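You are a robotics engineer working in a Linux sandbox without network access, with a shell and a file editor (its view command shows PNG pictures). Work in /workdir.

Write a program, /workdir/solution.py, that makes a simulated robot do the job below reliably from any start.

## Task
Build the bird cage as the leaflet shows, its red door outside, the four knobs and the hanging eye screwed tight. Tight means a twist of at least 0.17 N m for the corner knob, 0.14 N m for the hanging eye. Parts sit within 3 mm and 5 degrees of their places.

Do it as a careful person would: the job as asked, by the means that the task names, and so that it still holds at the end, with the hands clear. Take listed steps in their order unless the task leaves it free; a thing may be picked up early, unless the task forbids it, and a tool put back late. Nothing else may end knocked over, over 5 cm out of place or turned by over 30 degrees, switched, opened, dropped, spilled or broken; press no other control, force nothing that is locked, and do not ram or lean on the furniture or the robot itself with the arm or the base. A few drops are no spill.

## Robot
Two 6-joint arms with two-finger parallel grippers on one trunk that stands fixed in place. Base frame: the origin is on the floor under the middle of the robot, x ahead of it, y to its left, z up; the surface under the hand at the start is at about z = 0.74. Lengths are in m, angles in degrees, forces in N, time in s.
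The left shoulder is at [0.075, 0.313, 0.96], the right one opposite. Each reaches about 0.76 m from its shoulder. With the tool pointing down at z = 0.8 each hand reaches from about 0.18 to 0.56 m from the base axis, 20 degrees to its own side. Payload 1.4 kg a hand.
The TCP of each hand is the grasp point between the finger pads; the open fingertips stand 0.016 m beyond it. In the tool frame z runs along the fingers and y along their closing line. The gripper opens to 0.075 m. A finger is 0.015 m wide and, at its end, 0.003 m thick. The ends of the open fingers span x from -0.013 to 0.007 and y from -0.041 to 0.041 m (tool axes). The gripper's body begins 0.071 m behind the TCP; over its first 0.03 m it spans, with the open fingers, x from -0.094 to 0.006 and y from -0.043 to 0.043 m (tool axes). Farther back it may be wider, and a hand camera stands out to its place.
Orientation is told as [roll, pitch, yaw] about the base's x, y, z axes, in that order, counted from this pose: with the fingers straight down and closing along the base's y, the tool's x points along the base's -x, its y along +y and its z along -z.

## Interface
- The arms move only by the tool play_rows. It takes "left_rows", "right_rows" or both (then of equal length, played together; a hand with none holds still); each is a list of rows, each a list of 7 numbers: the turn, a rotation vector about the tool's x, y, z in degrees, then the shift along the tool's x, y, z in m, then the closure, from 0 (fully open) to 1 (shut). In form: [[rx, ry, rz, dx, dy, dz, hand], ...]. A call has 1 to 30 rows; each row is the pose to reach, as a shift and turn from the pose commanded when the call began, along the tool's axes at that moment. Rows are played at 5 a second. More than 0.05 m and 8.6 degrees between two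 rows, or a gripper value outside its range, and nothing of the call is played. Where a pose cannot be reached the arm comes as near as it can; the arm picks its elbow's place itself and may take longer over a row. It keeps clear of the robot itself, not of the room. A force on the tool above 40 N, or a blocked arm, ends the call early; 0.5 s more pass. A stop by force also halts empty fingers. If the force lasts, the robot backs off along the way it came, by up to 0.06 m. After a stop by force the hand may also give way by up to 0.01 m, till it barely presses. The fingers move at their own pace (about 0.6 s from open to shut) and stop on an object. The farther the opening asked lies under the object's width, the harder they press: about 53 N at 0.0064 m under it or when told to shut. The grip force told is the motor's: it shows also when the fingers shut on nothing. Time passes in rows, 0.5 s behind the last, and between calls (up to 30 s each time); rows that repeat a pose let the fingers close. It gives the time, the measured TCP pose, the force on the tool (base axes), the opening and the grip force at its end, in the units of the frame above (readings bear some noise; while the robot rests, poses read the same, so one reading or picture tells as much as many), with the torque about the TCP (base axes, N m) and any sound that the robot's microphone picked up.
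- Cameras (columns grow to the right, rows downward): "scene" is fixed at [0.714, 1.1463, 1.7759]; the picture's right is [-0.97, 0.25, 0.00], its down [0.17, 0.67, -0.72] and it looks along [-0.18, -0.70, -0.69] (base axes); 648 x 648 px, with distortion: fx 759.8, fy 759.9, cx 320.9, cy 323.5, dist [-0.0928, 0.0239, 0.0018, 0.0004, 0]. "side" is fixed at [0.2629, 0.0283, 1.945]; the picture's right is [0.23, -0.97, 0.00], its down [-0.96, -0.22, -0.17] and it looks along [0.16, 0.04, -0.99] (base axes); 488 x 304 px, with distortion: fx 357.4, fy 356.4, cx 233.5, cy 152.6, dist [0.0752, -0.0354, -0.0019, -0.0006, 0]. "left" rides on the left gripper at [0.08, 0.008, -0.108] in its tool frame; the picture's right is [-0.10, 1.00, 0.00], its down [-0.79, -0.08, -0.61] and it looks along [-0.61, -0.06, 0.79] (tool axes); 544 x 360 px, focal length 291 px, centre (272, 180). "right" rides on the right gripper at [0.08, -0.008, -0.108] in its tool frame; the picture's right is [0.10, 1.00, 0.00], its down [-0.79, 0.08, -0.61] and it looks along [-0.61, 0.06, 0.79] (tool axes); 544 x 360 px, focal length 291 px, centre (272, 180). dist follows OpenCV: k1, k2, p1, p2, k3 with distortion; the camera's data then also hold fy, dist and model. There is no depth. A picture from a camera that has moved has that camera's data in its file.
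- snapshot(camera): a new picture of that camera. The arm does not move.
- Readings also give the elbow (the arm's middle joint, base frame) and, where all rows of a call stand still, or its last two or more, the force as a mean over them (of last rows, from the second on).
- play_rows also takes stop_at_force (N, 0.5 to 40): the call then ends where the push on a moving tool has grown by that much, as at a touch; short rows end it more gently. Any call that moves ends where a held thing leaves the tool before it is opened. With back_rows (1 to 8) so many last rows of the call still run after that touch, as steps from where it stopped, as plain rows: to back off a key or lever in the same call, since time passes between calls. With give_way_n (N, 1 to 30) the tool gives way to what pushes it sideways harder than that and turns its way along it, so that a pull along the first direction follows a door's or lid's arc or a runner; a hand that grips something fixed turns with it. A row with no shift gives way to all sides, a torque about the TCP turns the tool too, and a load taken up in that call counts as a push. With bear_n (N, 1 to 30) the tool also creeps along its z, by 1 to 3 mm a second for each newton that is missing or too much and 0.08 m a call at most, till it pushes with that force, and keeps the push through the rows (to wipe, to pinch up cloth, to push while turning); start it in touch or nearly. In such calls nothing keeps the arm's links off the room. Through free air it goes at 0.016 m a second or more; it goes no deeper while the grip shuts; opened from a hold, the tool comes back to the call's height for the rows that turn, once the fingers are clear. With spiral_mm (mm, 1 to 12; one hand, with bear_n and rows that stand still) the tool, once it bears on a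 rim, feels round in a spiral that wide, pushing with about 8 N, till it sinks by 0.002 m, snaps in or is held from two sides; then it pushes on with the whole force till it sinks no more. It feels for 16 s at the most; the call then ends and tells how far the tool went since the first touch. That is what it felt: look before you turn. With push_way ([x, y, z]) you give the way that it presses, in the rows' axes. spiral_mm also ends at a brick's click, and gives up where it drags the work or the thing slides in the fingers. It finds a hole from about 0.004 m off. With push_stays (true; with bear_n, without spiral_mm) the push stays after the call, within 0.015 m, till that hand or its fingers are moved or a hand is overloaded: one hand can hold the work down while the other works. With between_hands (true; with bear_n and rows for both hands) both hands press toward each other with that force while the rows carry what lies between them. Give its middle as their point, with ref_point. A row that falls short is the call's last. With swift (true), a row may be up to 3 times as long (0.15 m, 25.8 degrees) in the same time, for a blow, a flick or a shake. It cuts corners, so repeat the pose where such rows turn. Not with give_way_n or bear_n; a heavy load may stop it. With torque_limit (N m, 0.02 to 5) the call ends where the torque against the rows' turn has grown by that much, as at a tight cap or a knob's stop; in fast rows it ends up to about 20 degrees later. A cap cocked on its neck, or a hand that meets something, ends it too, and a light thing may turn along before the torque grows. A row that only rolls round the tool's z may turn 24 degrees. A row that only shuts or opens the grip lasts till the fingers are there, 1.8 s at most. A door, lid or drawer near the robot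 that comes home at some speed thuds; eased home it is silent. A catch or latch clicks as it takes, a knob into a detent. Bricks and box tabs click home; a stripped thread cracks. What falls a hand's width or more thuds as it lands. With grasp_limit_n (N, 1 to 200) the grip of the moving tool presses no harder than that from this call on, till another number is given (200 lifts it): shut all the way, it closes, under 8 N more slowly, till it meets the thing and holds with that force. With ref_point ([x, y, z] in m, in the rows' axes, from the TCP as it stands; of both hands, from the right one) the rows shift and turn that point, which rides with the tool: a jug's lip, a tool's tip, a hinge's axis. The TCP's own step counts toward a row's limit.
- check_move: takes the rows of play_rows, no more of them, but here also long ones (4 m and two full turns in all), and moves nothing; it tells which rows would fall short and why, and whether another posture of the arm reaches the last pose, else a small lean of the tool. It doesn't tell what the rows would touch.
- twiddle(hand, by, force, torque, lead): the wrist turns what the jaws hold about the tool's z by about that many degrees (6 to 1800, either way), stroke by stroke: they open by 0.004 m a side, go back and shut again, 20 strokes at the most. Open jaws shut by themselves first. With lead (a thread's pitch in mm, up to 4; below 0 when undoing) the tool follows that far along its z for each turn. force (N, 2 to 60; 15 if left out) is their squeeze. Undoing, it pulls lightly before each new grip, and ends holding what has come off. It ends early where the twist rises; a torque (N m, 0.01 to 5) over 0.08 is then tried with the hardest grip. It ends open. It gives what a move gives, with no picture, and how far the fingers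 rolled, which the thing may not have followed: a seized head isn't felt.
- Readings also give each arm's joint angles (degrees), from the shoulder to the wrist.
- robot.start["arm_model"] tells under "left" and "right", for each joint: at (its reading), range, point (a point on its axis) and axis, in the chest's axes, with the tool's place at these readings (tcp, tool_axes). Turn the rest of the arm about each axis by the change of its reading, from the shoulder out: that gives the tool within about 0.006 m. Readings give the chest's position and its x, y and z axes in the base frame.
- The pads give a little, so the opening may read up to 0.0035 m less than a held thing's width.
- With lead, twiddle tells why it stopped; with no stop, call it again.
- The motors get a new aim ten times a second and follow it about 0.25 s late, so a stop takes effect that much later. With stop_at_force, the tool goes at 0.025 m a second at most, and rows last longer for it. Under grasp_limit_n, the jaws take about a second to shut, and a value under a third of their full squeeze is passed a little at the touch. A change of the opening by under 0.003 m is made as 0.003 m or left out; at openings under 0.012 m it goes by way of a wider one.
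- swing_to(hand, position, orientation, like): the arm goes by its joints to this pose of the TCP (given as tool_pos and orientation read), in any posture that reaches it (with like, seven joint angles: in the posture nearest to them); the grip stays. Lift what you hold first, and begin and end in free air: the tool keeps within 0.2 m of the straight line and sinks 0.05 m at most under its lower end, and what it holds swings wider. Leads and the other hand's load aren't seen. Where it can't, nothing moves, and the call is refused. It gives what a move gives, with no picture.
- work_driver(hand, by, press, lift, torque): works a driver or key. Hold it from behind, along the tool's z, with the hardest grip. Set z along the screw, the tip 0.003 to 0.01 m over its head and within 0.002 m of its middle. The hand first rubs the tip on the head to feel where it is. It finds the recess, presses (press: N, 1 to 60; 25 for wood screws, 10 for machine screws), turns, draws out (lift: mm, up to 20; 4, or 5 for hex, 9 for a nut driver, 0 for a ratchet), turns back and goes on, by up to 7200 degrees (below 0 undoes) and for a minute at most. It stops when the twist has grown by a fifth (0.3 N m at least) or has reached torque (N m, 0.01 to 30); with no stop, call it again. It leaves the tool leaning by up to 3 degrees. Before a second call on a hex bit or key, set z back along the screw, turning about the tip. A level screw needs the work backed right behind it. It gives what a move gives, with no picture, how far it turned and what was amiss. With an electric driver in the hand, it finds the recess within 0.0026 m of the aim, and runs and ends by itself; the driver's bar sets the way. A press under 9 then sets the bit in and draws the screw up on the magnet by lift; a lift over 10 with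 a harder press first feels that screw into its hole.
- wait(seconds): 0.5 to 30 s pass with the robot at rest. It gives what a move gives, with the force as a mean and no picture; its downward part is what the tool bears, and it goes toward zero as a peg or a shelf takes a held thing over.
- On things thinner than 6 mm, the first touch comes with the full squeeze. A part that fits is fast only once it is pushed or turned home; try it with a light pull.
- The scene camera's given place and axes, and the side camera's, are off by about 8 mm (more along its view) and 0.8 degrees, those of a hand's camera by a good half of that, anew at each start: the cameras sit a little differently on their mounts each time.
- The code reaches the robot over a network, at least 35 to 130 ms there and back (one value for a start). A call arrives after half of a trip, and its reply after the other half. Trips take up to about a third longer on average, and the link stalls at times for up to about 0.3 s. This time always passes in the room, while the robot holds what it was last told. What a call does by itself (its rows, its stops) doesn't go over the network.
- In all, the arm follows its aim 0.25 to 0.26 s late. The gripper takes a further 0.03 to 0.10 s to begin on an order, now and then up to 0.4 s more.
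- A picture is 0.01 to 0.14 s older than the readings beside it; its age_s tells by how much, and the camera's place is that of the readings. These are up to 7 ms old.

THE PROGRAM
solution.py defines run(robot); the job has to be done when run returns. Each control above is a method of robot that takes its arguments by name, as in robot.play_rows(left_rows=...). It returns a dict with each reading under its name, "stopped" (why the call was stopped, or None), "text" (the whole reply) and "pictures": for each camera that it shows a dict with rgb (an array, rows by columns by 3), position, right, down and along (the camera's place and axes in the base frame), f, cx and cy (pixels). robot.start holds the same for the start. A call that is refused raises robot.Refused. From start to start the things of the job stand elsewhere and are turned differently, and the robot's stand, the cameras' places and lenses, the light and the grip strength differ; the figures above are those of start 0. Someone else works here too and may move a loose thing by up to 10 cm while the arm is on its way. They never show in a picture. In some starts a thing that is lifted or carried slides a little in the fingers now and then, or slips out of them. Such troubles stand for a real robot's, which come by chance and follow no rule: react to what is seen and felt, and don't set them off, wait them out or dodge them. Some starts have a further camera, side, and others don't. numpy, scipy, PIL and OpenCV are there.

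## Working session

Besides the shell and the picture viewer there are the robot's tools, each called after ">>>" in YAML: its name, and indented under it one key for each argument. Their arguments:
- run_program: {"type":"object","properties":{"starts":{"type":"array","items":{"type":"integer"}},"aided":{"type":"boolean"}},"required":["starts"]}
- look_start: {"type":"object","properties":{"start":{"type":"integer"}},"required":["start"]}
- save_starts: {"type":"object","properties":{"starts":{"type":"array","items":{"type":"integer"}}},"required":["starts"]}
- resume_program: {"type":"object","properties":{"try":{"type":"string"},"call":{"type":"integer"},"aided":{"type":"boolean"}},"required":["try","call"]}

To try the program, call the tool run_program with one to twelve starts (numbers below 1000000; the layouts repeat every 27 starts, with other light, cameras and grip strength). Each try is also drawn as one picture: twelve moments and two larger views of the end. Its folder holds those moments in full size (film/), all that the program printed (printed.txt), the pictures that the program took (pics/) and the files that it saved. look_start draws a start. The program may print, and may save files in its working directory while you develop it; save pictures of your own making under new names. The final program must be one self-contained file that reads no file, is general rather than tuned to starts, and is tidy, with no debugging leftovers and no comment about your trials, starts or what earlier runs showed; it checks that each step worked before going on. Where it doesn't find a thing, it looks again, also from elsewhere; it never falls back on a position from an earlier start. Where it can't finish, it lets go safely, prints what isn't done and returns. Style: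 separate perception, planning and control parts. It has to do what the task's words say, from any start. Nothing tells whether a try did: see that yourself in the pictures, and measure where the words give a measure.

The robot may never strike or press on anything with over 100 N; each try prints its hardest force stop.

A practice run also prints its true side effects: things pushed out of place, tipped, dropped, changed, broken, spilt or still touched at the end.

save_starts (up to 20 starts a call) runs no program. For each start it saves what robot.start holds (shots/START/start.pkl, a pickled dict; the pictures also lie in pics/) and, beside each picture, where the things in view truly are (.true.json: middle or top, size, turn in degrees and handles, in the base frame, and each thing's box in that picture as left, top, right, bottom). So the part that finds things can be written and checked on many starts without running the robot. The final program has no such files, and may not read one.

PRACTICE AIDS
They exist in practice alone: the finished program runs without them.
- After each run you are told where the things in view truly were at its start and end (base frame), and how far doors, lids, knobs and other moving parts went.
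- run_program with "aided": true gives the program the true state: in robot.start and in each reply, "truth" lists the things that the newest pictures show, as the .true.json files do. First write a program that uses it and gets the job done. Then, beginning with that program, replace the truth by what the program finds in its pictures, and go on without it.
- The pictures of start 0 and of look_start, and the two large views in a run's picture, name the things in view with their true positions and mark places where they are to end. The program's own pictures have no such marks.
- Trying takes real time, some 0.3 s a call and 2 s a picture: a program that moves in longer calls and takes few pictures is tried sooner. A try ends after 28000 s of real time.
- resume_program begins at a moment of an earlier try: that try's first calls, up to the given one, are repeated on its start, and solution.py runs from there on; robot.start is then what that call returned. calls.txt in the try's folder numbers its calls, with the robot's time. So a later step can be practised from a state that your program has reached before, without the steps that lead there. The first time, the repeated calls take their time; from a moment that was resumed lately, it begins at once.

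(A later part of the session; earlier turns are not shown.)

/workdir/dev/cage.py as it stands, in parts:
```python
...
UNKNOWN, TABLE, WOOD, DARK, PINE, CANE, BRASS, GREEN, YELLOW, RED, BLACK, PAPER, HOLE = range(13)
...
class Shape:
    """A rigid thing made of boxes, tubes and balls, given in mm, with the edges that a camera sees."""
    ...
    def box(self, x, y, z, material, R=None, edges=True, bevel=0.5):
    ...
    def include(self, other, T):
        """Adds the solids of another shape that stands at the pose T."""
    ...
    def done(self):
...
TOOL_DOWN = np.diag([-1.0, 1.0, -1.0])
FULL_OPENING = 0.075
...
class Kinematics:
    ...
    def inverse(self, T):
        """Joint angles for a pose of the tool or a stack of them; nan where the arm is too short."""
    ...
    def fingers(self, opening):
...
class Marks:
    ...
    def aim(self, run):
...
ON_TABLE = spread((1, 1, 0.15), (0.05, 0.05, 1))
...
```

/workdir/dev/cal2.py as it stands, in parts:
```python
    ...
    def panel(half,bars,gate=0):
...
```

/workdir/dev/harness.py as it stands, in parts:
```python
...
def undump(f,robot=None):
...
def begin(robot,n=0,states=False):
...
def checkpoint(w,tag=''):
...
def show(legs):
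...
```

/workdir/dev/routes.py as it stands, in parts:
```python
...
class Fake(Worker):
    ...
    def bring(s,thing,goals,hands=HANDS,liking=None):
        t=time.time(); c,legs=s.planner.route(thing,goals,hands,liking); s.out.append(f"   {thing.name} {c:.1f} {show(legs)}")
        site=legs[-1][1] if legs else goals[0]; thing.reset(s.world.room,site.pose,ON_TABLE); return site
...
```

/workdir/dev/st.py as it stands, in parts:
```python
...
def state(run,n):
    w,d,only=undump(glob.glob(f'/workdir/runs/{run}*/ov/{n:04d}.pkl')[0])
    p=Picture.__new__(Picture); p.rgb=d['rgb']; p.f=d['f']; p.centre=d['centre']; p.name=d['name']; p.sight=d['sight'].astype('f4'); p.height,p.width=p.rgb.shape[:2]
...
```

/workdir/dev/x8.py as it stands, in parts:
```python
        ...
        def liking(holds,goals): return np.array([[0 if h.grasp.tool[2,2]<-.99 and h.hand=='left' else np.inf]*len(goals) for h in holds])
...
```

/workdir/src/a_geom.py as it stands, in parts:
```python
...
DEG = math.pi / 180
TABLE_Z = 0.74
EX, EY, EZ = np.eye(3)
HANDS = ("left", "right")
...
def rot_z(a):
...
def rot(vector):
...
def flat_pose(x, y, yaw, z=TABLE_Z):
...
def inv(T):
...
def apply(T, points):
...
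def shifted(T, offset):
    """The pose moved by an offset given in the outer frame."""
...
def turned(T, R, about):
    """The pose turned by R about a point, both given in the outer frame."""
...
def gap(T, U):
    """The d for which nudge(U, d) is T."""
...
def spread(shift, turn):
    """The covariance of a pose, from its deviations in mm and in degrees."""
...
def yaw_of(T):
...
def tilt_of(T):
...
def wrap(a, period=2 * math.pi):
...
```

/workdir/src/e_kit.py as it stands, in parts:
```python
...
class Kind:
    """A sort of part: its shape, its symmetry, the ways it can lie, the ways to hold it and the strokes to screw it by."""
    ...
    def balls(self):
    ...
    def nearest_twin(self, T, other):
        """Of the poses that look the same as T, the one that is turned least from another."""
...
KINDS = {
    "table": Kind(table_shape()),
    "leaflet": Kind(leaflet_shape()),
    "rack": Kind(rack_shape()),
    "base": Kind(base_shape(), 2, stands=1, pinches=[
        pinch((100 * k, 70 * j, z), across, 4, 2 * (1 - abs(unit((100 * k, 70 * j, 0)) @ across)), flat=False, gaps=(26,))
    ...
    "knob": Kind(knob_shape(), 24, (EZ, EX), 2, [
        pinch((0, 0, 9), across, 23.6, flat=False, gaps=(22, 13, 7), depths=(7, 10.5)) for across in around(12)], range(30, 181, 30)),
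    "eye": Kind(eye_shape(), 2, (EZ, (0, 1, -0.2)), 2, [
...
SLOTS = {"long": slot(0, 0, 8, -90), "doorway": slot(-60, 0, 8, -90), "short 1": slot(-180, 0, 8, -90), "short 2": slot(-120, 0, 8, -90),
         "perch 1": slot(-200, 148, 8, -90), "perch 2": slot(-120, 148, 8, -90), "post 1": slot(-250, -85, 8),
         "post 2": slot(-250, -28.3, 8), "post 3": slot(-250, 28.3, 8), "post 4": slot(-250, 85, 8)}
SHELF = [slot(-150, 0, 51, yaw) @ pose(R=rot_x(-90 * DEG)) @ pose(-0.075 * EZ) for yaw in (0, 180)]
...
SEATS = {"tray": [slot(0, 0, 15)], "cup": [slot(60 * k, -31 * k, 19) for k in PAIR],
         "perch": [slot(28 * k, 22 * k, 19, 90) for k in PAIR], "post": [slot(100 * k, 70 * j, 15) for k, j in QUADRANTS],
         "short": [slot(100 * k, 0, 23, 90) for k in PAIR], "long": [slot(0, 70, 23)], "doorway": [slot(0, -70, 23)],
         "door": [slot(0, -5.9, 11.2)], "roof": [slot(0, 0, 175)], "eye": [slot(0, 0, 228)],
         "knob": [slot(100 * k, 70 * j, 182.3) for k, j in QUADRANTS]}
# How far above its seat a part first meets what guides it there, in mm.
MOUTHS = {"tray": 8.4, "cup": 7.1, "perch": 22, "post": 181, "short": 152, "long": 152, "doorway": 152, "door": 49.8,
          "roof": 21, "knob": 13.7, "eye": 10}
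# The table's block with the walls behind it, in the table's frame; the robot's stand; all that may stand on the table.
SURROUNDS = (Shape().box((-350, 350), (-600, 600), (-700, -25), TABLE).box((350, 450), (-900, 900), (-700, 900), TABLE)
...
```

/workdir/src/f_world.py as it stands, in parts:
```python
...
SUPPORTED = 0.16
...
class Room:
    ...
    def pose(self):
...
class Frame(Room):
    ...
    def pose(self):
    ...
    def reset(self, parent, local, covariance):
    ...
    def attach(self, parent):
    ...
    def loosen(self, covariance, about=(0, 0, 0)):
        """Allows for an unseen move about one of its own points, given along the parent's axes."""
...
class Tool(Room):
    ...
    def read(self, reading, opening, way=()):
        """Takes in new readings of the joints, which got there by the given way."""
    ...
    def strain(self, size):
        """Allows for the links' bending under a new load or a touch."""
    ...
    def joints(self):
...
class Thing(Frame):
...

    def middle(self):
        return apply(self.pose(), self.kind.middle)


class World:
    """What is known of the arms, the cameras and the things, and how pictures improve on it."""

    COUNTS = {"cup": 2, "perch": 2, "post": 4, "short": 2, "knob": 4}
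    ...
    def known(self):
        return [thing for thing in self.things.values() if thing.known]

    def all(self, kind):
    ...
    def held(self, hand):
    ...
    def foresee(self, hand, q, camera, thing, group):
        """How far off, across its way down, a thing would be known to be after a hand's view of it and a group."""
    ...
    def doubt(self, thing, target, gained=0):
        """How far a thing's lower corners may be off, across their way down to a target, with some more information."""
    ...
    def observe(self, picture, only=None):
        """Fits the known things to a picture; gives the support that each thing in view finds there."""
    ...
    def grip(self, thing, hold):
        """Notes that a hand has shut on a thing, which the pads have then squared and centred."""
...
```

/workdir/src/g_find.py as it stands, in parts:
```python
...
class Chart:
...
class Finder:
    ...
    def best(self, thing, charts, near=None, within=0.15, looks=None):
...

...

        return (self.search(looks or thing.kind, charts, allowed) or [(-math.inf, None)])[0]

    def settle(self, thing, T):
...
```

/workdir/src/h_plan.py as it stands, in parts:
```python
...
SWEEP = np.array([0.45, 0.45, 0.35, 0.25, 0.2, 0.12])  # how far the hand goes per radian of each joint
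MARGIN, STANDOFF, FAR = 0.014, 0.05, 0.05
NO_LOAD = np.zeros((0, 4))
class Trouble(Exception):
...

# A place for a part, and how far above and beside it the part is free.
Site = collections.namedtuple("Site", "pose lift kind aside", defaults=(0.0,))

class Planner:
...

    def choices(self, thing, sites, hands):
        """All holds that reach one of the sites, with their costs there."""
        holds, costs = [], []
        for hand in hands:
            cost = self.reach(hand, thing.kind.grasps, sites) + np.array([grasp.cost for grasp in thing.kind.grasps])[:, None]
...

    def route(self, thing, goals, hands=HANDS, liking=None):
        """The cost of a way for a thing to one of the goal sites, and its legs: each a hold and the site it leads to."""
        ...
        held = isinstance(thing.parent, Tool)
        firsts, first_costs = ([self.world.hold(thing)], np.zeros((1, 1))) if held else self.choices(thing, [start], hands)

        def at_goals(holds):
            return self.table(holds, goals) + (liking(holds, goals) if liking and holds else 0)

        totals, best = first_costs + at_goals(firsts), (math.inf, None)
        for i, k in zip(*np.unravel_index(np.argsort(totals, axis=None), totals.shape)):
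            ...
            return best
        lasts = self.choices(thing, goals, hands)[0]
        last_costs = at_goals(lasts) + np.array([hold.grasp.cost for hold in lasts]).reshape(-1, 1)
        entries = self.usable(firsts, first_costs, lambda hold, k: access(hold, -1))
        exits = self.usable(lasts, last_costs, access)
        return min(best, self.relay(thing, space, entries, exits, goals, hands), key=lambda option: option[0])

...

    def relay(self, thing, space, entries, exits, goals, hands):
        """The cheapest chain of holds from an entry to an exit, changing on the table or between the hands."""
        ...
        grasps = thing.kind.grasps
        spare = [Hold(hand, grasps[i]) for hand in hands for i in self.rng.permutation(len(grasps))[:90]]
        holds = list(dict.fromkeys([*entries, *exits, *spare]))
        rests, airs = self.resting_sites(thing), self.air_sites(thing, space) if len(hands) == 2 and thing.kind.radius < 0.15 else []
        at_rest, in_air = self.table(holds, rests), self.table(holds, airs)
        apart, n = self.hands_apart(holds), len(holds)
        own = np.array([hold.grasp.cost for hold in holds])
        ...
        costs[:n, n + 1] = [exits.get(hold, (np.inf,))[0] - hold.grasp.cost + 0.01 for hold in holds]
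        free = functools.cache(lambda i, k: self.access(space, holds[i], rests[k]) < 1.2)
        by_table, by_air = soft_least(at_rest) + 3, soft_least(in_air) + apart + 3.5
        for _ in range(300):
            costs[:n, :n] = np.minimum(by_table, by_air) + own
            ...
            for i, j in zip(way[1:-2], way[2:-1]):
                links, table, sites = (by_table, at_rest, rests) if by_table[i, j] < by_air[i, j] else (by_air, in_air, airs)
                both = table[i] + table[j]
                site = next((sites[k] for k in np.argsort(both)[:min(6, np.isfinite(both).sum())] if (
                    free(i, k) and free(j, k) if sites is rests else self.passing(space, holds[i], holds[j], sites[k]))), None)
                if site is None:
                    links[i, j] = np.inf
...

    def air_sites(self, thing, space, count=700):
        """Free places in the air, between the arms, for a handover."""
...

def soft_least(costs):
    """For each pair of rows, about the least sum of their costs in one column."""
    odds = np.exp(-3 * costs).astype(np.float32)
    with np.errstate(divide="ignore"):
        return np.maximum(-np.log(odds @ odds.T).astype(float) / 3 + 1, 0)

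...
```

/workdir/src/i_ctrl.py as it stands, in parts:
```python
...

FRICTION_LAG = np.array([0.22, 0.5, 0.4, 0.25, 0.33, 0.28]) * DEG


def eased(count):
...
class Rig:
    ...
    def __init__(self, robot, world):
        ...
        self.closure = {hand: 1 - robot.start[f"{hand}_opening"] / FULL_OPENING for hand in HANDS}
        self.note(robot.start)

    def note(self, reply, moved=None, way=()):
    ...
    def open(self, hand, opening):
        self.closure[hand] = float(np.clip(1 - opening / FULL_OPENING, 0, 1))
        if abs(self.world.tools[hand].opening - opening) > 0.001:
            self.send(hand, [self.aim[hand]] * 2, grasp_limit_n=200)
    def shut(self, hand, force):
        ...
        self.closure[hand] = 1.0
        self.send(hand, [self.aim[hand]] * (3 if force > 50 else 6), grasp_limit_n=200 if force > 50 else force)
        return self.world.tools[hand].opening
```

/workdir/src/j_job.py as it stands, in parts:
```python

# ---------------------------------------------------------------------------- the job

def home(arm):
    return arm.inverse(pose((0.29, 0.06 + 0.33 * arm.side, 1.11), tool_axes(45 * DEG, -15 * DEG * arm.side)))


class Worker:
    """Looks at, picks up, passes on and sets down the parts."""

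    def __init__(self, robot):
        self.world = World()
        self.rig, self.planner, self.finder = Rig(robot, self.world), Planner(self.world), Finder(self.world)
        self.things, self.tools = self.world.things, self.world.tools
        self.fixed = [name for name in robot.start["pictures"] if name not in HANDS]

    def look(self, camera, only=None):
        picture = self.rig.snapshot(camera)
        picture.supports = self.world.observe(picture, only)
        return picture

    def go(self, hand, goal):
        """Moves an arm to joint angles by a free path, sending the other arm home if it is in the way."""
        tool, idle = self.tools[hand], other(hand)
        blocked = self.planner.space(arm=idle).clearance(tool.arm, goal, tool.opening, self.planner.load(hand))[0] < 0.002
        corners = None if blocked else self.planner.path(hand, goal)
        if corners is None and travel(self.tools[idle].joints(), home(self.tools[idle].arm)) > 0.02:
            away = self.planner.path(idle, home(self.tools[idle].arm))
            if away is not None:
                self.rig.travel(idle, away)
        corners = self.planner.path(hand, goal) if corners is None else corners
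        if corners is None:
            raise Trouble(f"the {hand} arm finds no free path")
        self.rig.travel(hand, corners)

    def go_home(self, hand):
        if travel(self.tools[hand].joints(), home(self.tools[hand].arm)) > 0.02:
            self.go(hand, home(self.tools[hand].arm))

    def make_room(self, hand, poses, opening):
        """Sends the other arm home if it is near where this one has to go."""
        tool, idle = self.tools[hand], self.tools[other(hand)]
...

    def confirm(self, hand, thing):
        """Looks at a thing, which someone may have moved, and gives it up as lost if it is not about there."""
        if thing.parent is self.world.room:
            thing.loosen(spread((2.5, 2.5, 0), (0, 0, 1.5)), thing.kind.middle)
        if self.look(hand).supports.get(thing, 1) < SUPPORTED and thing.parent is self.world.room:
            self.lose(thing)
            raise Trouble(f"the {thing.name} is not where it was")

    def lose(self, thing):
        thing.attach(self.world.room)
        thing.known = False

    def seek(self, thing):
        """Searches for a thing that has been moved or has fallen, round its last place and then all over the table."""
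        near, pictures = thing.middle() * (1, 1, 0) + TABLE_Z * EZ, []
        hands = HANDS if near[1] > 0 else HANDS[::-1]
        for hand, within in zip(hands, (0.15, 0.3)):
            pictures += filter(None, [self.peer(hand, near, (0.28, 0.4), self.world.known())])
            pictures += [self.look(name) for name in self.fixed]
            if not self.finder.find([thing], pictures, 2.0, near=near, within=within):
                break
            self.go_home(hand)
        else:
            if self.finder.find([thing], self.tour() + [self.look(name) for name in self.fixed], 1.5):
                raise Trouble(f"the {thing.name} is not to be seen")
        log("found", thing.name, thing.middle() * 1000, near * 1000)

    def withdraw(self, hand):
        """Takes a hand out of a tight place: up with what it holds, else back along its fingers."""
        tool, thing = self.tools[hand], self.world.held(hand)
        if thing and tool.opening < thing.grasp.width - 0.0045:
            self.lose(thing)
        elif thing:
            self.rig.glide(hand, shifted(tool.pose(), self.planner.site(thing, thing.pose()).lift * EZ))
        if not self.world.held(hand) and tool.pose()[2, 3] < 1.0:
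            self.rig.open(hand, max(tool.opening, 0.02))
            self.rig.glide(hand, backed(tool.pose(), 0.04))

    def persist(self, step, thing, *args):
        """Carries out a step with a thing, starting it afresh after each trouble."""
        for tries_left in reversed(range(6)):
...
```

```bash
cd /workdir; python - <<'E'
s=open('src/j_job.py').read()
head=s[:s.index('    def confirm(self')]
head=head.replace('# ---------------------------------------------------------------------------- the job','# ---------------------------------------------------------------------------- control: finding and handling the parts')
body='''    def confirm(self, hand, thing):
        """Looks at a thing, which someone may have moved, and gives it up as lost if it is not about there."""
        if thing.parent is self.world.room:
            thing.loosen(spread((2.5, 2.5, 0), (0, 0, 1.5)), thing.kind.middle)
        if self.look(hand).supports.get(thing, 1) < SUPPORTED and thing.parent is self.world.room:
            self.lose(thing)
            raise Trouble(f"the {thing.name} is not where it was")

    def lose(self, thing):
        thing.attach(self.world.room)
        thing.known = False

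    def seek(self, thing):
        """Searches for a thing that has been moved or has fallen, round its last place and then all over the table."""
        last, near, pictures = thing.pose(), thing.middle() * (1, 1, 0) + TABLE_Z * EZ, []
        hands, looks = HANDS if near[1] > 0 else HANDS[::-1], self.world.assembly(thing)
        for hand, within in zip(hands, (0.15, 0.3)):
            pictures += filter(None, [self.peer(hand, near, (0.28, 0.4), self.world.known())])
            pictures += [self.look(name) for name in self.fixed]
            if not self.finder.find([thing], pictures, 2.0, near=near, within=within, looks=looks):
                break
            self.go_home(hand)
        else:
            if self.finder.find([thing], self.tour() + [self.look(name) for name in self.fixed], 1.5, looks=looks):
                raise Trouble(f"the {thing.name} is not to be seen")
        if thing.name == "base":
            thing.local = thing.kind.nearest_twin(thing.local, last)
        log("found", thing.name, thing.middle() * 1000, near * 1000, round(tilt_of(thing.pose()) / DEG))

    def withdraw(self, hand):
        """Takes a hand out of a tight place: up with what it holds, else back along its fingers."""
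        tool, thing = self.tools[hand], self.world.held(hand)
        if thing and tool.opening < thing.grasp.width - 0.0045:
            self.lose(thing)
        elif thing:
            self.rig.glide(hand, shifted(tool.pose(), self.planner.site(thing, thing.pose(), 0.0).lift * EZ))
        if not self.world.held(hand) and self.planner.space().clearance(tool.arm, tool.joints(), tool.opening)[0] < MARGIN:
            self.rig.open(hand, max(tool.opening, self.rig.asked[hand]))
            self.rig.glide(hand, backed(tool.pose(), 0.04))

    def persist(self, step, thing, *args, tries=7):
        """Carries out a step with a thing, starting it afresh after each trouble."""
        for tries_left in reversed(range(tries)):
            try:
                for lost in (self.things["base"], thing):
                    if not lost.known:
                        self.seek(lost)
                step(thing, *args)
                checkpoint(self, thing.name)
                return
            except Trouble as trouble:
                log("TROUBLE", trouble)
                for hand in HANDS:
                    with contextlib.suppress(Trouble):
                        self.withdraw(hand)
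                if not tries_left:
                    raise

    def approach(self, thing, hand, place, opening):
        """Takes the open fingers by sight to a tool pose, which is a function of what is seen of a thing."""
        trim = np.zeros(6)
        if not isinstance(thing.parent, Tool):
            self.make_room(hand, [backed(place(), STANDOFF), place(), shifted(place(), 0.1 * EZ)], opening)
        self.rig.open(hand, opening)
        self.go(hand, self.tools[hand].arm.inverse(backed(place(), STANDOFF)))
        for back in (0.024, 0):
            self.confirm(hand, thing)
            self.rig.glide(hand, backed(place(), back), trim=trim)
            trim += 0.7 * self.rig.miss(hand, backed(place(), back))

    def pick(self, thing, hold):
        """Goes to a thing and shuts a hand on it."""
        hand, grasp = hold
        self.approach(thing, hand, lambda: thing.pose() @ grasp.tool, grasp.opening)
        at = mm(gap(inv(grasp.tool) @ inv(thing.pose()) @ self.tools[hand].pose(), np.eye(4)))
        opening = self.rig.shut(hand, grasp.force)
        log("at", at, round((opening - grasp.width) * 1000, 1))
        if not -0.0045 < opening - grasp.width < 0.003:
            self.rig.open(hand, grasp.opening)
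            if not isinstance(thing.parent, Tool):
                self.lose(thing)
            raise Trouble(f"the {hand} hand missed the {thing.name}")
        self.world.grip(thing, hold)

    def regard(self, camera, thing):
        """Looks at a held thing, and seeks it more widely if it does not show where it is thought to be."""
        picture = self.look(camera)
        if picture.supports.get(thing, 1) < SUPPORTED:
            thing.parent.strain(0.7 * DEG)
            thing.loosen(spread((3, 0.5, 3), 3), thing.grasp.centre)
            picture.supports |= self.world.observe(picture, [thing])
        log("   ", camera, round(picture.supports.get(thing, -1), 2), tru(self, thing))
        return picture.supports

    def check_hold(self, thing):
        """Looks how a thing now sits in the fingers."""
        hand = thing.parent.hand
        if self.tools[hand].opening < thing.grasp.width - 0.0045:
            raise Trouble(f"the {thing.name} slipped out")
        before = thing.local
        thing.loosen(spread((0.7, 0.1, 0.7), (0.3, 1.5, 0.3) if thing.grasp.flat else 1.5), thing.grasp.centre)
        self.regard(hand, thing)
        log("hold", mm(gap(thing.local, before)))

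    def let_go(self, hand, opening):
        self.rig.open(hand, opening)
        self.tools[hand].strain(0.2 * DEG)
        self.rig.glide(hand, backed(self.tools[hand].pose(), STANDOFF), 0.02)

    def carry(self, thing, T):
        """Takes a held thing to a pose by a free path."""
        tool = thing.parent
        self.go(tool.hand, tool.arm.inverse(T @ inv(thing.local)))
        self.check_hold(thing)

    def set_down(self, thing, site):
        """Lowers a held thing onto the table or the rack and leaves it there."""
        hand, rough = thing.parent.hand, 1 if site.kind == "table" else 15
        self.rig.glide(hand, shifted(site.pose, -0.0015 * EZ) @ inv(thing.local))
        thing.attach(self.world.room)
        if site.rest is None:
            thing.loosen(spread((1.5, 1.5, 3), 3), thing.grasp.centre)
            self.world.expect(thing, self.world.room, site.pose, spread((50, 50, 0.1 * rough), (0.07 * rough, 0.07 * rough, 30)))
        else:
            thing.reset(self.world.room, site.rest, spread((3, 3, 0.1), (0.1, 0.1, 8)))
        self.let_go(hand, thing.grasp.opening)
        self.confirm(hand, thing)

    def bring(self, thing, goals, liking=0.0):
        """Brings a thing to one of the goal sites, or over it if it is a seat, changing the hold as needed; gives that site."""
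        cost, legs = self.planner.route(thing, goals, liking)
        log("route", thing.name, round(cost, 1), show(legs))
        if legs is None:
            raise Trouble(f"no way to bring the {thing.name} to its place")
        for hold, site in legs:
            if not isinstance(thing.parent, Tool):
                lift = self.planner.site(thing, thing.pose()).lift
                self.pick(thing, hold)
                self.rig.glide(hold.hand, shifted(self.tools[hold.hand].pose(), lift * EZ))
                self.check_hold(thing)
            elif thing.parent.hand != hold.hand:
                giver, opening = thing.parent.hand, thing.grasp.opening
                self.pick(thing, hold)
                self.let_go(giver, opening)
                self.go_home(giver)
            self.carry(thing, shifted(site.pose, site.lift * EZ + site.aside))
            if site.kind in ("table", "rack"):
                self.set_down(thing, site)
        return site
'''
open('src/j_job.py','w').write(head+body)
open('src/k_fit.py','w').write('''

# ---------------------------------------------------------------------------- control: putting in and screwing on

class Fitter(Worker):
    """Puts the parts into their seats, and screws them tight."""

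    def jostle(self):
        """Allows for the cage's having been pushed a little."""
        self.things["base"].loosen(spread((0.4, 0.4, 0), (0, 0, 0.25)))

    def mind_cage(self, supports):
        """Gives the cage up as lost if a picture that should show it does not."""
        base = self.things["base"]
        seen = [supports[one] for one in self.world.family(base) if one in supports and one.kind.radius > 0.06]
        if seen and max(seen) < 1.3 * SUPPORTED and np.mean(seen) < SUPPORTED:
            self.lose(base)
            raise Trouble("the cage is not where it was")

    def watch(self, thing, target, poses):
        """Sends the free hand to where its camera best shows a held thing and what it goes into."""
        hand, idle = thing.parent.hand, other(thing.parent.hand)
        space = self.planner.space(arm=hand, poses=self.tools[hand].arm.inverse(np.array(poses)))
        q, cameras = self.planner.views(idle, thing.pose()[:3, 3], (0.12, 0.26 + thing.kind.radius), space, 6000, 200)
        chosen = self.world.rng.permutation(len(q))[:30]
        doubts = [self.world.foresee(idle, q[i], cameras[i], thing, self.world.family(target)) for i in chosen]
        log("views", len(q), np.sort(doubts)[:5] * 1000)
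        for i in chosen[np.argsort(doubts)[:3]]:
            corners = self.planner.path(idle, q[i])
            if corners is not None:
                self.rig.travel(idle, corners)
                return

    def locate(self, thing, target, poses):
        """Looks from side to side until it is known well enough where a held part is over its target."""
        hand = thing.parent.hand
        for _ in range(3):
            self.watch(thing, target, poses)
            self.mind_cage(self.regard(other(hand), thing))
            self.regard(hand, thing)
            log("  doubt", round(self.world.doubt(thing, target) * 1000, 2))
            if self.world.doubt(thing, target) < 0.0007:
                break

    def insert(self, thing, target, seat, way):
        """Lowers a held part into a seat on a target, and leaves it there."""
        tool, hand, mouth = thing.parent, thing.parent.hand, way.mouth
        trim = np.zeros(6)

        def goal(height, share=0.0):
            return target.pose() @ pose(height * EZ + share * way.aside) @ seat @ inv(thing.local)

        def offset():
            return gap(inv(target.pose()) @ thing.pose(), seat)

        def height():
            tool.strain(0.3 * DEG)
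            self.jostle()
            thing.loosen(spread((0.5, 0.1, 0.5), 1), thing.grasp.centre)
            for camera in (other(hand), hand):
                self.regard(camera, thing)
            log("  seen", mm(offset()))
            return offset()[2]

        for attempt in range(9):
            hover = goal(mouth + (0.005 if attempt else 0.009), 0.3)
            self.rig.swoop(hand, goal(mouth + HEADROOM, 0.6), hover, hover, trim)
            trim += self.rig.miss(hand, hover) / (1.3 + attempt / 2)
            log("hover", mm(offset()))
            if attempt % 3 == 0:
                self.locate(thing, target, [goal(z) for z in np.linspace(way.thread, mouth + HEADROOM, 5)])
            else:
                self.regard(other(hand), thing)
            log("  seen", mm(offset()))
            self.rig.swoop(hand, goal(mouth + HEADROOM, 0.3), goal(mouth + 0.005), goal(mouth - 0.006), trim)
            log("down", mm(offset()))
            if height() < max(mouth - 0.003, (mouth + way.thread) / 2):
                break
            tool.strain(0.3 * DEG)
        else:
            raise Trouble(f"the {thing.name} does not go in")
        for beyond in (0.002, 0.006, 0.012):
            self.rig.glide(hand, goal(way.thread - beyond), 0.008, trim)
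            log("bottom", mm(offset()), self.rig.reply[f"{hand}_contact_force"])
            if height() < way.thread + 0.0025:
                break
        thing.attach(target)
        thing.loosen(spread((1, 1, 2), 1.5))
        self.let_go(hand, thing.grasp.opening)
        self.jostle()
        for camera in (other(hand), hand):
            self.look(camera)
        log("  left", mm(offset()), tru(self, thing))

    def seated(self, thing, target, seats, way):
        """Whether a part that no hand holds is down in one of the seats."""
        local = inv(target.pose()) @ thing.pose()
        return not isinstance(thing.parent, Tool) and any(
            np.linalg.norm(local[:2, 3] - seat[:2, 3]) < 0.004 and local[2, 3] - seat[2, 3] < way.thread + 0.0035
            and tilt_of(local) < (12 if way.thread else 4) * DEG for seat in seats)

    def fit(self, thing, target, seats, way, liking=None):
        """Takes a part to one of the given seats on a target and puts it in."""
        if not self.seated(thing, target, seats, way):
            turns_ = [pose(R=rot_z(k * 15 * DEG)) for k in range(24)] if way.thread else thing.kind.twins[::len(thing.kind.twins) // 8 or 1]
            choices = [seat @ turn for seat in seats for turn in turns_]
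            goals = [self.planner.site(thing, target.pose() @ pose(way.thread * EZ) @ seat, way.mouth - way.thread + HEADROOM,
                                       target.pose()[:3, :3] @ way.aside) for seat in choices]
            site = self.bring(thing, goals, np.repeat(liking, len(turns_)) if liking else 0.0)
            checkpoint(self, "over")
            self.insert(thing, target, next(seat for seat, goal in zip(choices, goals) if goal is site), way)
            if not self.seated(thing, target, seats, way):
                raise Trouble(f"the {thing.name} is not down in its seat")
        thing.attach(target)

    def tighten(self, thing, seat, twist):
        """Screws a part that sits on its thread down to its seat, stroke by stroke, until it takes more than a given twist."""
        base, ring = self.things["base"], thing.kind is KINDS["eye"]
        (hand, grasp), start, swing = self.planner.strokes(thing, base.pose() @ seat)
        log("strokes", hand, round(tilt_of(grasp.tool @ pose(R=TOOL_DOWN)) / DEG), start / DEG, swing / DEG)
        tool, end, trim = self.tools[hand], start - swing, np.zeros(6)

        def place(angle):
            local = pose((*(thing.local[:2, 3] + seat[:2, 3]) / 2, max(thing.local[2, 3], seat[2, 3])), rot_z(angle))
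            return base.pose() @ local @ grasp.tool

        def grip_angle():
            """The angle farthest from the stroke's end at which the pads meet the part squarely."""
            return start - (start - yaw_of(thing.local) + 12 * DEG) % (math.pi / 2) + 12 * DEG if ring else start

        def sweep(a, b, step, **options):
            angles = a + (b - a) * eased(int(1.5 * abs(b - a) / step) + 2)
            return self.rig.follow(hand, tool.arm.inverse(np.array([place(angle) for angle in angles])), trim, **options)

        def reached():
            return yaw_of(inv(base.pose()) @ tool.pose() @ inv(grasp.tool))

        def torque():
            return self.rig.reply[f"{hand}_wrist_torque"][2]

        self.approach(thing, hand, lambda: place(grip_angle()), grasp.opening)
        turned_, idle, firm = 0.0, [0.07], 0
        for stroke in range(int(10 * 2 * math.pi / swing)):
            angle = first = grip_angle()
            opening = self.rig.shut(hand, SCREW_GRIP)
            if min(abs(opening - hold[2]) for hold in thing.kind.pinches[:2]) > 0.005:
                self.let_go(hand, grasp.opening)
                raise Trouble(f"the {hand} hand missed the {thing.name}")
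            if not firm:
                stopped = sweep(first, end, (5 if ring else 8) * DEG, torque_limit=twist)
                angle = first + wrap(reached() - first + swing / 2) - swing / 2
                firm = int(bool(stopped) or torque() > np.median(idle) + 0.8 * twist)
                idle += [] if firm else [torque()]
            readings = []
            while firm and angle > end + 2 * DEG and sum(reading > np.median(idle) + 1.45 * twist for reading in readings) < 2:
                sweep(angle, angle - 3 * DEG, 3 * DEG)
                angle -= 3 * DEG
                readings.append(torque())
            tight = sum(reading > np.median(idle) + 1.45 * twist for reading in readings) >= 2
            firm = firm and max(readings, default=1) > np.median(idle) + 0.7 * twist
            turned_ += first - angle
            log(" stroke", stroke, round(opening * 1000, 1), round(turned_ / DEG), round(torque(), 2), np.array(readings), mm(gap(tool.pose(), place(angle))),
                self.rig.reply[f"{hand}_contact_force"])
            self.rig.open(hand, grasp.opening)
            thing.local = shifted(thing.local @ pose(R=rot_z(angle - first)), -PITCH * (first - angle) / (2 * math.pi) * EZ)
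            thing.loosen(spread((0.1, 0.1, 0.3), (0.3, 0.3, 6)))
            if tight:
                break
            self.rig.move(hand, tool.arm.inverse(np.array([place(a) for a in np.linspace(
                angle, grip_angle(), int(abs(grip_angle() - angle) / (7 * DEG)) + 3)[1:]])), trim)
            trim += 0.3 * self.rig.miss(hand, place(grip_angle()))
            if ring or stroke % 4 == 1:
                self.jostle()
                self.look(hand)
                log("     ", mm(gap(thing.local, seat)))
        self.let_go(hand, grasp.opening)
        self.jostle()
        thing.loosen(spread((0.3, 0.3, 1.5), 1))
        self.look(hand)
        log("  screwed", mm(gap(thing.local, seat)))
        if not tight or thing.local[2, 3] - seat[2, 3] > 0.0035:
            raise Trouble(f"the {thing.name} does not come tight on its seat")
''')
open('src/l_job.py','w').write('''

# ---------------------------------------------------------------------------- the job

class Builder(Fitter):
    """Builds the cage in the order of the leaflet."""

    def put_aside(self, thing):
        """Sets a thing down nearby where the cage leaves it in reach, on its foot if it has one."""
        sites = self.planner.resting_sites(thing)
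        sites.sort(key=lambda site: np.linalg.norm(site.pose[:2, 3] - thing.middle()[:2]) + 0.5 * abs(site.pose[0, 3] - 0.38))
        sites = list(itertools.islice((site for site in sites[:90] if self.planner.in_reach(thing, site.pose)), 30)) * 4
        if not sites:
            raise Trouble(f"there is no room for the {thing.name}")
        self.bring(thing, [self.planner.leaning(thing, site) for site in sites], np.array([2 * tilt_of(site.pose) for site in sites]))

    def loose_parts(self):
        return [thing for thing in self.world.known() if thing.parent is self.world.room and thing.kind.pinches and thing.name != "base"]

    def in_the_way(self, spot):
        space = Space([(CAGE, spot)])
        return [thing for thing in self.loose_parts()
                if space.gaps(carried(thing.kind, thing.pose())[None, :, :3], thing.kind.balls[:, 3])[0] < 0.012]

    def clear_site(self):
        """Chooses a place for the cage that both arms reach, and takes away what lies there or would be shut in by it."""
        x = max(0.40, self.things["table"].pose()[0, 3] - 0.27)
        most = min(self.things["rack"].pose()[1, 3] - 0.265, 0.03)
        spot = min((flat_pose(x, y, CAGE_YAW) for y in np.linspace(min(most, -0.01), most, 5)),
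                   key=lambda T: sum(0.5 + 10 * thing.kind.radius for thing in self.in_the_way(T)) + 20 * abs(T[1, 3]))
        self.planner.reserved = [(CAGE, spot)]
        shut_in = [thing for thing in self.loose_parts() if not self.planner.in_reach(thing, thing.pose())
                   and self.planner.in_reach(thing, thing.pose(), caged=False)]
        log("site", spot[:2, 3], [t.name for t in self.in_the_way(spot)], [t.name for t in shut_in])
        for thing in sorted(dict.fromkeys(shut_in + self.in_the_way(spot)), key=lambda thing: thing.kind.radius):
            with contextlib.suppress(Trouble):
                self.persist(self.put_aside, thing, tries=3)
        for thing in self.in_the_way(spot):
            self.persist(self.put_aside, thing)
        return spot

    def place_base(self, base, spot):
        self.bring(base, [Site(spot @ twin, 0.045, "table") for twin in base.kind.twins])
        base.local = base.kind.nearest_twin(base.local, spot)
        miss = gap(base.pose(), spot)
        log("base", mm(miss))
        if np.linalg.norm(miss[:2]) > 0.025 or abs(miss[5]) > 10 * DEG:
            raise Trouble("the base has not come to its place")

    def empty_seats(self, thing):
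        """The seats for a part's kind that no other part has taken, the farthest from the left arm first."""
        base, kind = self.things["base"], thing.name.split()[0]
        taken = [one.local[:2, 3] for one in self.world.all(kind) if one.parent is base and one is not thing]
        seats = [seat for seat in SEATS[kind] if all(np.linalg.norm(seat[:2, 3] - place) > 0.02 for place in taken)]
        return sorted(seats, key=lambda seat: -np.linalg.norm((base.pose() @ seat)[:2, 3] - (0.06, 0.3)))

    def build_in(self, thing):
        """Fits a part to an empty seat of its kind."""
        kind, seats = thing.name.split()[0], self.empty_seats(thing)
        self.fit(thing, self.things["doorway" if kind == "door" else "base"], seats, WAYS[kind],
                 [(0.5 if kind == "knob" else 3) * rank for rank in range(len(seats))])

    def screw_on(self, thing):
        self.build_in(thing)
        seat = min(self.empty_seats(thing), key=lambda seat: np.linalg.norm(seat[:3, 3] - thing.local[:3, 3]))
        self.tighten(thing, seat, TWISTS[thing.name.split()[0]])

    def park(self, doorway):
        """Lays the doorway on the short panels' empty holders, where it no longer hides the long panel."""
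        self.bring(doorway, [Site(self.things["rack"].pose() @ local, 0.03, "rack") for local in SHELF])

    def steps(self):
        """The steps after the base, in their order."""
        every, knobs = self.world.all, sorted(self.world.all("knob"), key=lambda knob: -abs(knob.middle()[1]))
        return ([(self.build_in, thing) for kind in ("tray", "cup", "perch", "post", "short") for thing in every(kind)]
                + [(self.park, self.things["doorway"])]
                + [(self.build_in, self.things[name]) for name in ("long", "doorway", "door", "roof")]
                + [(self.screw_on, thing) for thing in knobs + every("eye")])

    def build(self, start):
        self.survey(start)
        checkpoint(self, "survey")
        self.persist(self.place_base, self.things["base"], self.clear_site())
        for step, thing in self.steps():
            self.persist(step, thing)
        for hand in HANDS:
            self.go_home(hand)


def run(robot):
    Builder(robot).build(robot.start)
''')
p='src/e_kit.py'; s=open(p).read()
i=s.index("# How far above its seat"); j=s.index("# The table's block")
s=s[:i]+'''# A part's way into its seat: the heights above it where its guide and its thread begin, and the side that it comes from.
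Way = collections.namedtuple("Way", "mouth thread aside", defaults=(0.0, np.zeros(3)))
WAYS = {"tray": Way(0.0084), "cup": Way(0.0071), "perch": Way(0.022), "post": Way(0.181), "short": Way(0.152), "long": Way(0.152),
        "doorway": Way(0.152), "door": Way(0.0498, aside=-0.015 * EY), "roof": Way(0.021), "knob": Way(0.0137, 0.0065),
        "eye": Way(0.010, 0.006)}
TWISTS, PITCH = {"knob": 0.17, "eye": 0.14}, 0.001
CAGE, CAGE_YAW = Shape().box((-115, 115), (-85, 85), (0, 200), WOOD).done(), -110 * DEG
'''+s[j:]
s=s.replace('range(30, 181, 30)','range(30, 181, 10)')
open(p,'w').write(s)
p='src/h_plan.py'; s=open(p).read()
s=s.replace('MARGIN, STANDOFF, FAR = 0.014, 0.05, 0.05','MARGIN, STANDOFF, HEADROOM, FAR = 0.014, 0.05, 0.03, 0.05')
s=s.replace('''# A place for a part, and how far above and beside it the part is free.
Site = collections.namedtuple("Site", "pose lift kind aside", defaults=(0.0,))''','''# A place for a part, how far above and beside it the part is free, and the pose that it topples into from there.
Site = collections.namedtuple("Site", "pose lift kind aside rest", defaults=(0.0, None))''')
s=s.replace('def choices(self, thing, sites, hands):','def choices(self, thing, sites):').replace('''        holds, costs = [], []
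        for hand in hands:''','''        holds, costs = [], []
        for hand in HANDS:''')
s=s.replace('def route(self, thing, goals, hands=HANDS, liking=None):','def route(self, thing, goals, liking=0.0):')
s=s.replace('self.choices(thing, [start], hands)','self.choices(thing, [start])').replace('self.choices(thing, goals, hands)','self.choices(thing, goals)')
s=s.replace('''        def at_goals(holds):
            return self.table(holds, goals) + (liking(holds, goals) if liking and holds else 0)

        totals, best = first_costs + at_goals(firsts), (math.inf, None)''','''        totals, best = first_costs + self.table(firsts, goals) + liking, (math.inf, None)''')
s=s.replace('last_costs = at_goals(lasts) + np','last_costs = self.table(lasts, goals) + liking + np')
s=s.replace('exits, goals, hands), key','exits, goals), key').replace('def relay(self, thing, space, entries, exits, goals, hands):','def relay(self, thing, space, entries, exits, goals):')
s=s.replace('for hand in hands for i in self.rng.permutation','for hand in HANDS for i in self.rng.permutation').replace('if len(hands) == 2 and thing.kind.radius < 0.15 else []','if thing.kind.radius < 0.15 else []')
s=s.replace('''        at_rest, in_air = self.table(holds, rests), self.table(holds, airs)
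''','''        drops = [self.leaning(thing, site) for site in rests]
        at_drop, at_rest, in_air = self.table(holds, drops), self.table(holds, rests), self.table(holds, airs)
''')
s=s.replace('''        free = functools.cache(lambda i, k: self.access(space, holds[i], rests[k]) < 1.2)
        by_table, by_air = soft_least(at_rest) + 3, soft_least(in_air) + apart + 3.5
''','''        free = functools.cache(lambda i, k, letting_go: self.access(space, holds[i], (drops if letting_go else rests)[k]) < 1.2)
        by_table = soft_least(at_drop, at_rest) + 3
        by_air = soft_least(in_air, in_air) + apart + (8 if thing.kind.swings else 3.5)
''')
s=s.replace('''                links, table, sites = (by_table, at_rest, rests) if by_table[i, j] < by_air[i, j] else (by_air, in_air, airs)
                both = table[i] + table[j]
                site = next((sites[k] for k in np.argsort(both)[:min(6, np.isfinite(both).sum())] if (
                    free(i, k) and free(j, k) if sites is rests else self.passing(space, holds[i], holds[j], sites[k]))), None)
''','''                links, both, sites = ((by_table, at_drop[i] + at_rest[j], drops) if by_table[i, j] < by_air[i, j]
                                      else (by_air, in_air[i] + in_air[j], airs))
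                site = next((sites[k] for k in np.argsort(both)[:min(6, np.isfinite(both).sum())] if (
                    free(i, k, True) and free(j, k, False) if sites is drops else self.passing(space, holds[i], holds[j], sites[k]))), None)
''')
s=s.replace('''def soft_least(costs):
    """For each pair of rows, about the least sum of their costs in one column."""
    odds = np.exp(-3 * costs).astype(np.float32)
    with np.errstate(divide="ignore"):
        return np.maximum(-np.log(odds @ odds.T).astype(float) / 3 + 1, 0)''','''def soft_least(first, second):
    """For each pair of a row from one table and a row from another, about the least sum of their costs in one column."""
    odds = np.exp(-3 * first).astype(np.float32) @ np.exp(-3 * second).astype(np.float32).T
    with np.errstate(divide="ignore"):
        return np.maximum(-np.log(odds).astype(float) / 3 + 1, 0)''')
s=s.replace('''    def air_sites(self''','''    def leaning(self, thing, site):
        """For a round part that is to stand at a site, a site where it is let go on its rim and topples upright."""
        if not thing.kind.swings or tilt_of(site.pose) > 0.1:
            return site
        way, lean = rot_z(self.rng.uniform(0, 2 * math.pi)) @ EX, self.rng.choice((0, 12, 20, 20, 26)) * DEG
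        rim = site.pose[:3, 3] + thing.kind.shape.half[0, 0] * way
        return site._replace(pose=turned(site.pose, rot(lean * np.cross(EZ, way)), rim), rest=site.pose)

    def in_reach(self, thing, T, caged=True):
        """Whether a hand gets at a thing at the pose T, now or when the cage stands in its place."""
        site = Site(T, 0.04, "table")
        space = Space(self.space([thing, self.world.things["base"]]).placed + self.reserved) if caged else self.space([thing])
        holds, costs = self.choices(thing, [site])
        order = np.argsort(costs[:, 0] + self.rng.uniform(0, 2.5, len(holds)))
        return any(self.access(space, holds[i], site) < 1.1 for i in order[:500])

    def air_sites(self''')
open(p,'w').write(s)
p='src/f_world.py'; s=open(p).read()
s=s.replace('''    def middle(self):
        return apply(self.pose(), self.kind.middle)
''','''    def middle(self):
        return apply(self.pose(), self.kind.middle)

    def line(self):
        """The thing and those that carry it."""
        return [self] + (self.parent.line() if isinstance(self.parent, Thing) else [])
''')
s=s.replace('''        return [thing for thing in self.things.values() if thing.known]
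''','''        return [thing for thing in self.things.values() if all(one.known for one in thing.line())]

    def family(self, thing):
        """A thing and the parts that are fitted to it."""
        return [thing] + [one for one in self.things.values() if one.known and thing in one.line()[1:]]

    def assembly(self, thing):
        """What a thing looks like with the parts that are fitted to it."""
        family, shape = self.family(thing), Shape()
        for one in family:
            shape.include(one.kind.shape, inv(thing.pose()) @ one.pose())
        return Kind(shape) if len(family) > 1 else thing.kind
''')
open(p,'w').write(s)
p='src/i_ctrl.py'; s=open(p).read()
s=s.replace('''        self.note(robot.start)
''','''        self.asked = {hand: FULL_OPENING for hand in HANDS}
        self.note(robot.start)
''',1)
s=s.replace('''        self.closure[hand] = float(np.clip(1 - opening / FULL_OPENING, 0, 1))
''','''        self.closure[hand], self.asked[hand] = float(np.clip(1 - opening / FULL_OPENING, 0, 1)), opening
''')
s=s.replace('[self.aim[hand]] * (3 if force > 50 else 6)','[self.aim[hand]] * 3')
s=s.replace("0.33, 0.28]) * DEG\n","0.33, 0.28]) * DEG\nSCREW_GRIP = 28\n")
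open(p,'w').write(s)
p='src/g_find.py'; s=open(p).read()
s=s.replace('''        return (self.search(looks or thing.kind, charts, allowed) or [(-math.inf, None)])[0]
''','''        found = self.search(looks or thing.kind, charts, allowed)
        for T in filter(lambda T: allowed(T[None, :3, 3])[0], self.berths(thing)):
            found.append((sum(chart.score(thing.kind, T[None], 240)[0] + 4 * chart.support(thing.kind, T, self.rng)[0] for chart in charts), T))
        return max(found, key=lambda pair: pair[0], default=(-math.inf, None))

    def berths(self, thing):
        """The empty places in the rack and in the cage that a thing may have fallen into."""
        things, kind = self.world.things, thing.name.split()[0]
        rack, target = things["rack"], things["doorway" if kind == "door" else "base"]
        poses = [rack.pose() @ local for name, local in SLOTS.items() if rack.known and name.split()[0] == kind]
        if kind in SEATS and thing.grasp:
            poses += [target.pose() @ pose(WAYS[kind].thread * EZ) @ seat for seat in SEATS[kind]]
        others = [one.pose()[:3, 3] for one in self.world.all(kind) if one.known]
        return [T for T in poses if all(np.linalg.norm(T[:3, 3] - place) > 0.015 for place in others)]
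''')
open(p,'w').write(s)
E
cd dev; cat > x1.py <<'E'
def run(robot):
    w=Builder(begin(robot))
    try: w.survey(robot.start); checkpoint(w,'survey')
    except Exception: log(traceback.format_exc())
E
cat > xfull.py <<'E'
def run(robot):
    w=Builder(begin(robot,states=False))
    try: w.build(robot.start); log('DONE')
    except Exception: log(traceback.format_exc())
E
./build.sh x1.py; grep -n "def turned" -A4 ../src/a_geom.py; free -m
```

```text
88:def turned(T, R, about):
89-    """The pose turned by R about a point, both given in the outer frame."""
90-    return pose(about + R @ (T[:3, 3] - about), R @ T[:3, :3])
91-
92-
               total        used        free      shared  buff/cache   available
Mem:            3984         392        3462          13         355        3592
Swap:              0           0           0
```

```bash
cd /workdir/dev; cat > fake.py <<'E'
"""plans the whole job offline from survey checkpoints: fake.py run ..."""
from env import *
OUT=[]
cage.checkpoint=lambda *a:0; cage.mm=mm; cage.show=show
def lg(*a):
    if a[0] in('site','TROUBLE'): OUT.append(' '.join(map(str,a)))
cage.log=lg
class Fake(Builder):
    def bring(s,thing,goals,liking=0.0):
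        t=time.time(); c,legs=s.planner.route(thing,goals,liking)
        if legs is None: raise Trouble('no route '+thing.name)
        if len(legs)>1 or c>s.thr or goals[0].kind=='table' and c>3.5: OUT.append(f"{thing.name} {c:.1f} {show(legs)}")
        site=legs[-1][1]; thing.reset(s.world.room,site.pose if site.rest is None else site.rest,ON_TABLE); return site
    def insert(s,thing,target,seat,way): thing.reset(target,pose(way.thread*EZ)@seat,ON_TABLE)
    def withdraw(s,h): pass
    def seek(s,t): raise Trouble('unknown '+t.name)
    def tighten(s,thing,seat,twist):
        h,a,sw=s.planner.strokes(thing,s.things['base'].pose()@seat); s.sw.append(f"{h.hand[0]}{sw/DEG:.0f}"); thing.local=seat
for run in sys.argv[1:]:
    d=glob.glob(f'/workdir/runs/{run}*')[0]; f=min((f for f in glob.glob(d+'/ck/[0-9]*.pkl')),key=lambda f:int(f.split('/')[-1][:-4]))
    w=undump(f); w.__class__=Fake; w.sw=[]; w.thr=7; OUT.clear(); t0=time.time(); w.planner.reserved=[]
    try:
        spot=w.clear_site(); w.persist(w.place_base,w.things['base'],spot,tries=2)
        for step,thing in w.steps():
            try: w.persist(step,thing,tries=2)
            except Trouble: OUT.append('FAIL '+thing.name); thing.known=False
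    except Trouble as t: OUT.append(f'FAIL {t}')
    print(d.split('/')[-1],f'{time.time()-t0:.0f}s',' '.join(w.sw),'|',' ; '.join(OUT).replace('>seat','').replace("'",''),flush=True)
E
python fake.py 013; ls ../runs | tr '\n' ' '
```

```text
013_start12 34s r70 l110 l60 l90 | site [0.4  0.03] [door, knob 3, eye] [eye] ; knob 3 6.3 l[0,0,9]p15>table ; eye 5.4 r[0,0,5]p19>table ; door 6.0 l[0,0,33]p21>table ; doorway 6.6 l[0,0,104]p103>air r[0,0,144]p60 ; door 6.5 l[0,0,56]p78>air r[0,-14,59]p30 ; TROUBLE no route knob 4 ; TROUBLE no route knob 4 ; FAIL knob 4 ; knob 2 14.0 l[0,0,9]p64>air r[0,0,9]p30 ; knob 3 6.8 l[0,0,9]p15>table l[0,0,9]p60
003_start0 004_start8 005_start19 006_start6 007_start1 007_start2 007_start3 008_start1 009_start1 010_start1 010_start12 011_start1 011_start12 012_start1 013_start12 014_start12 015_start12 016_start12 017_start12 018_start12 019_start12 020_start12 021_start12 022_start12 023_start12 024_start12 025_start12 026_start12 027_start12 028_start12 029_start12 030_start12 031_start12 032_start12 
```

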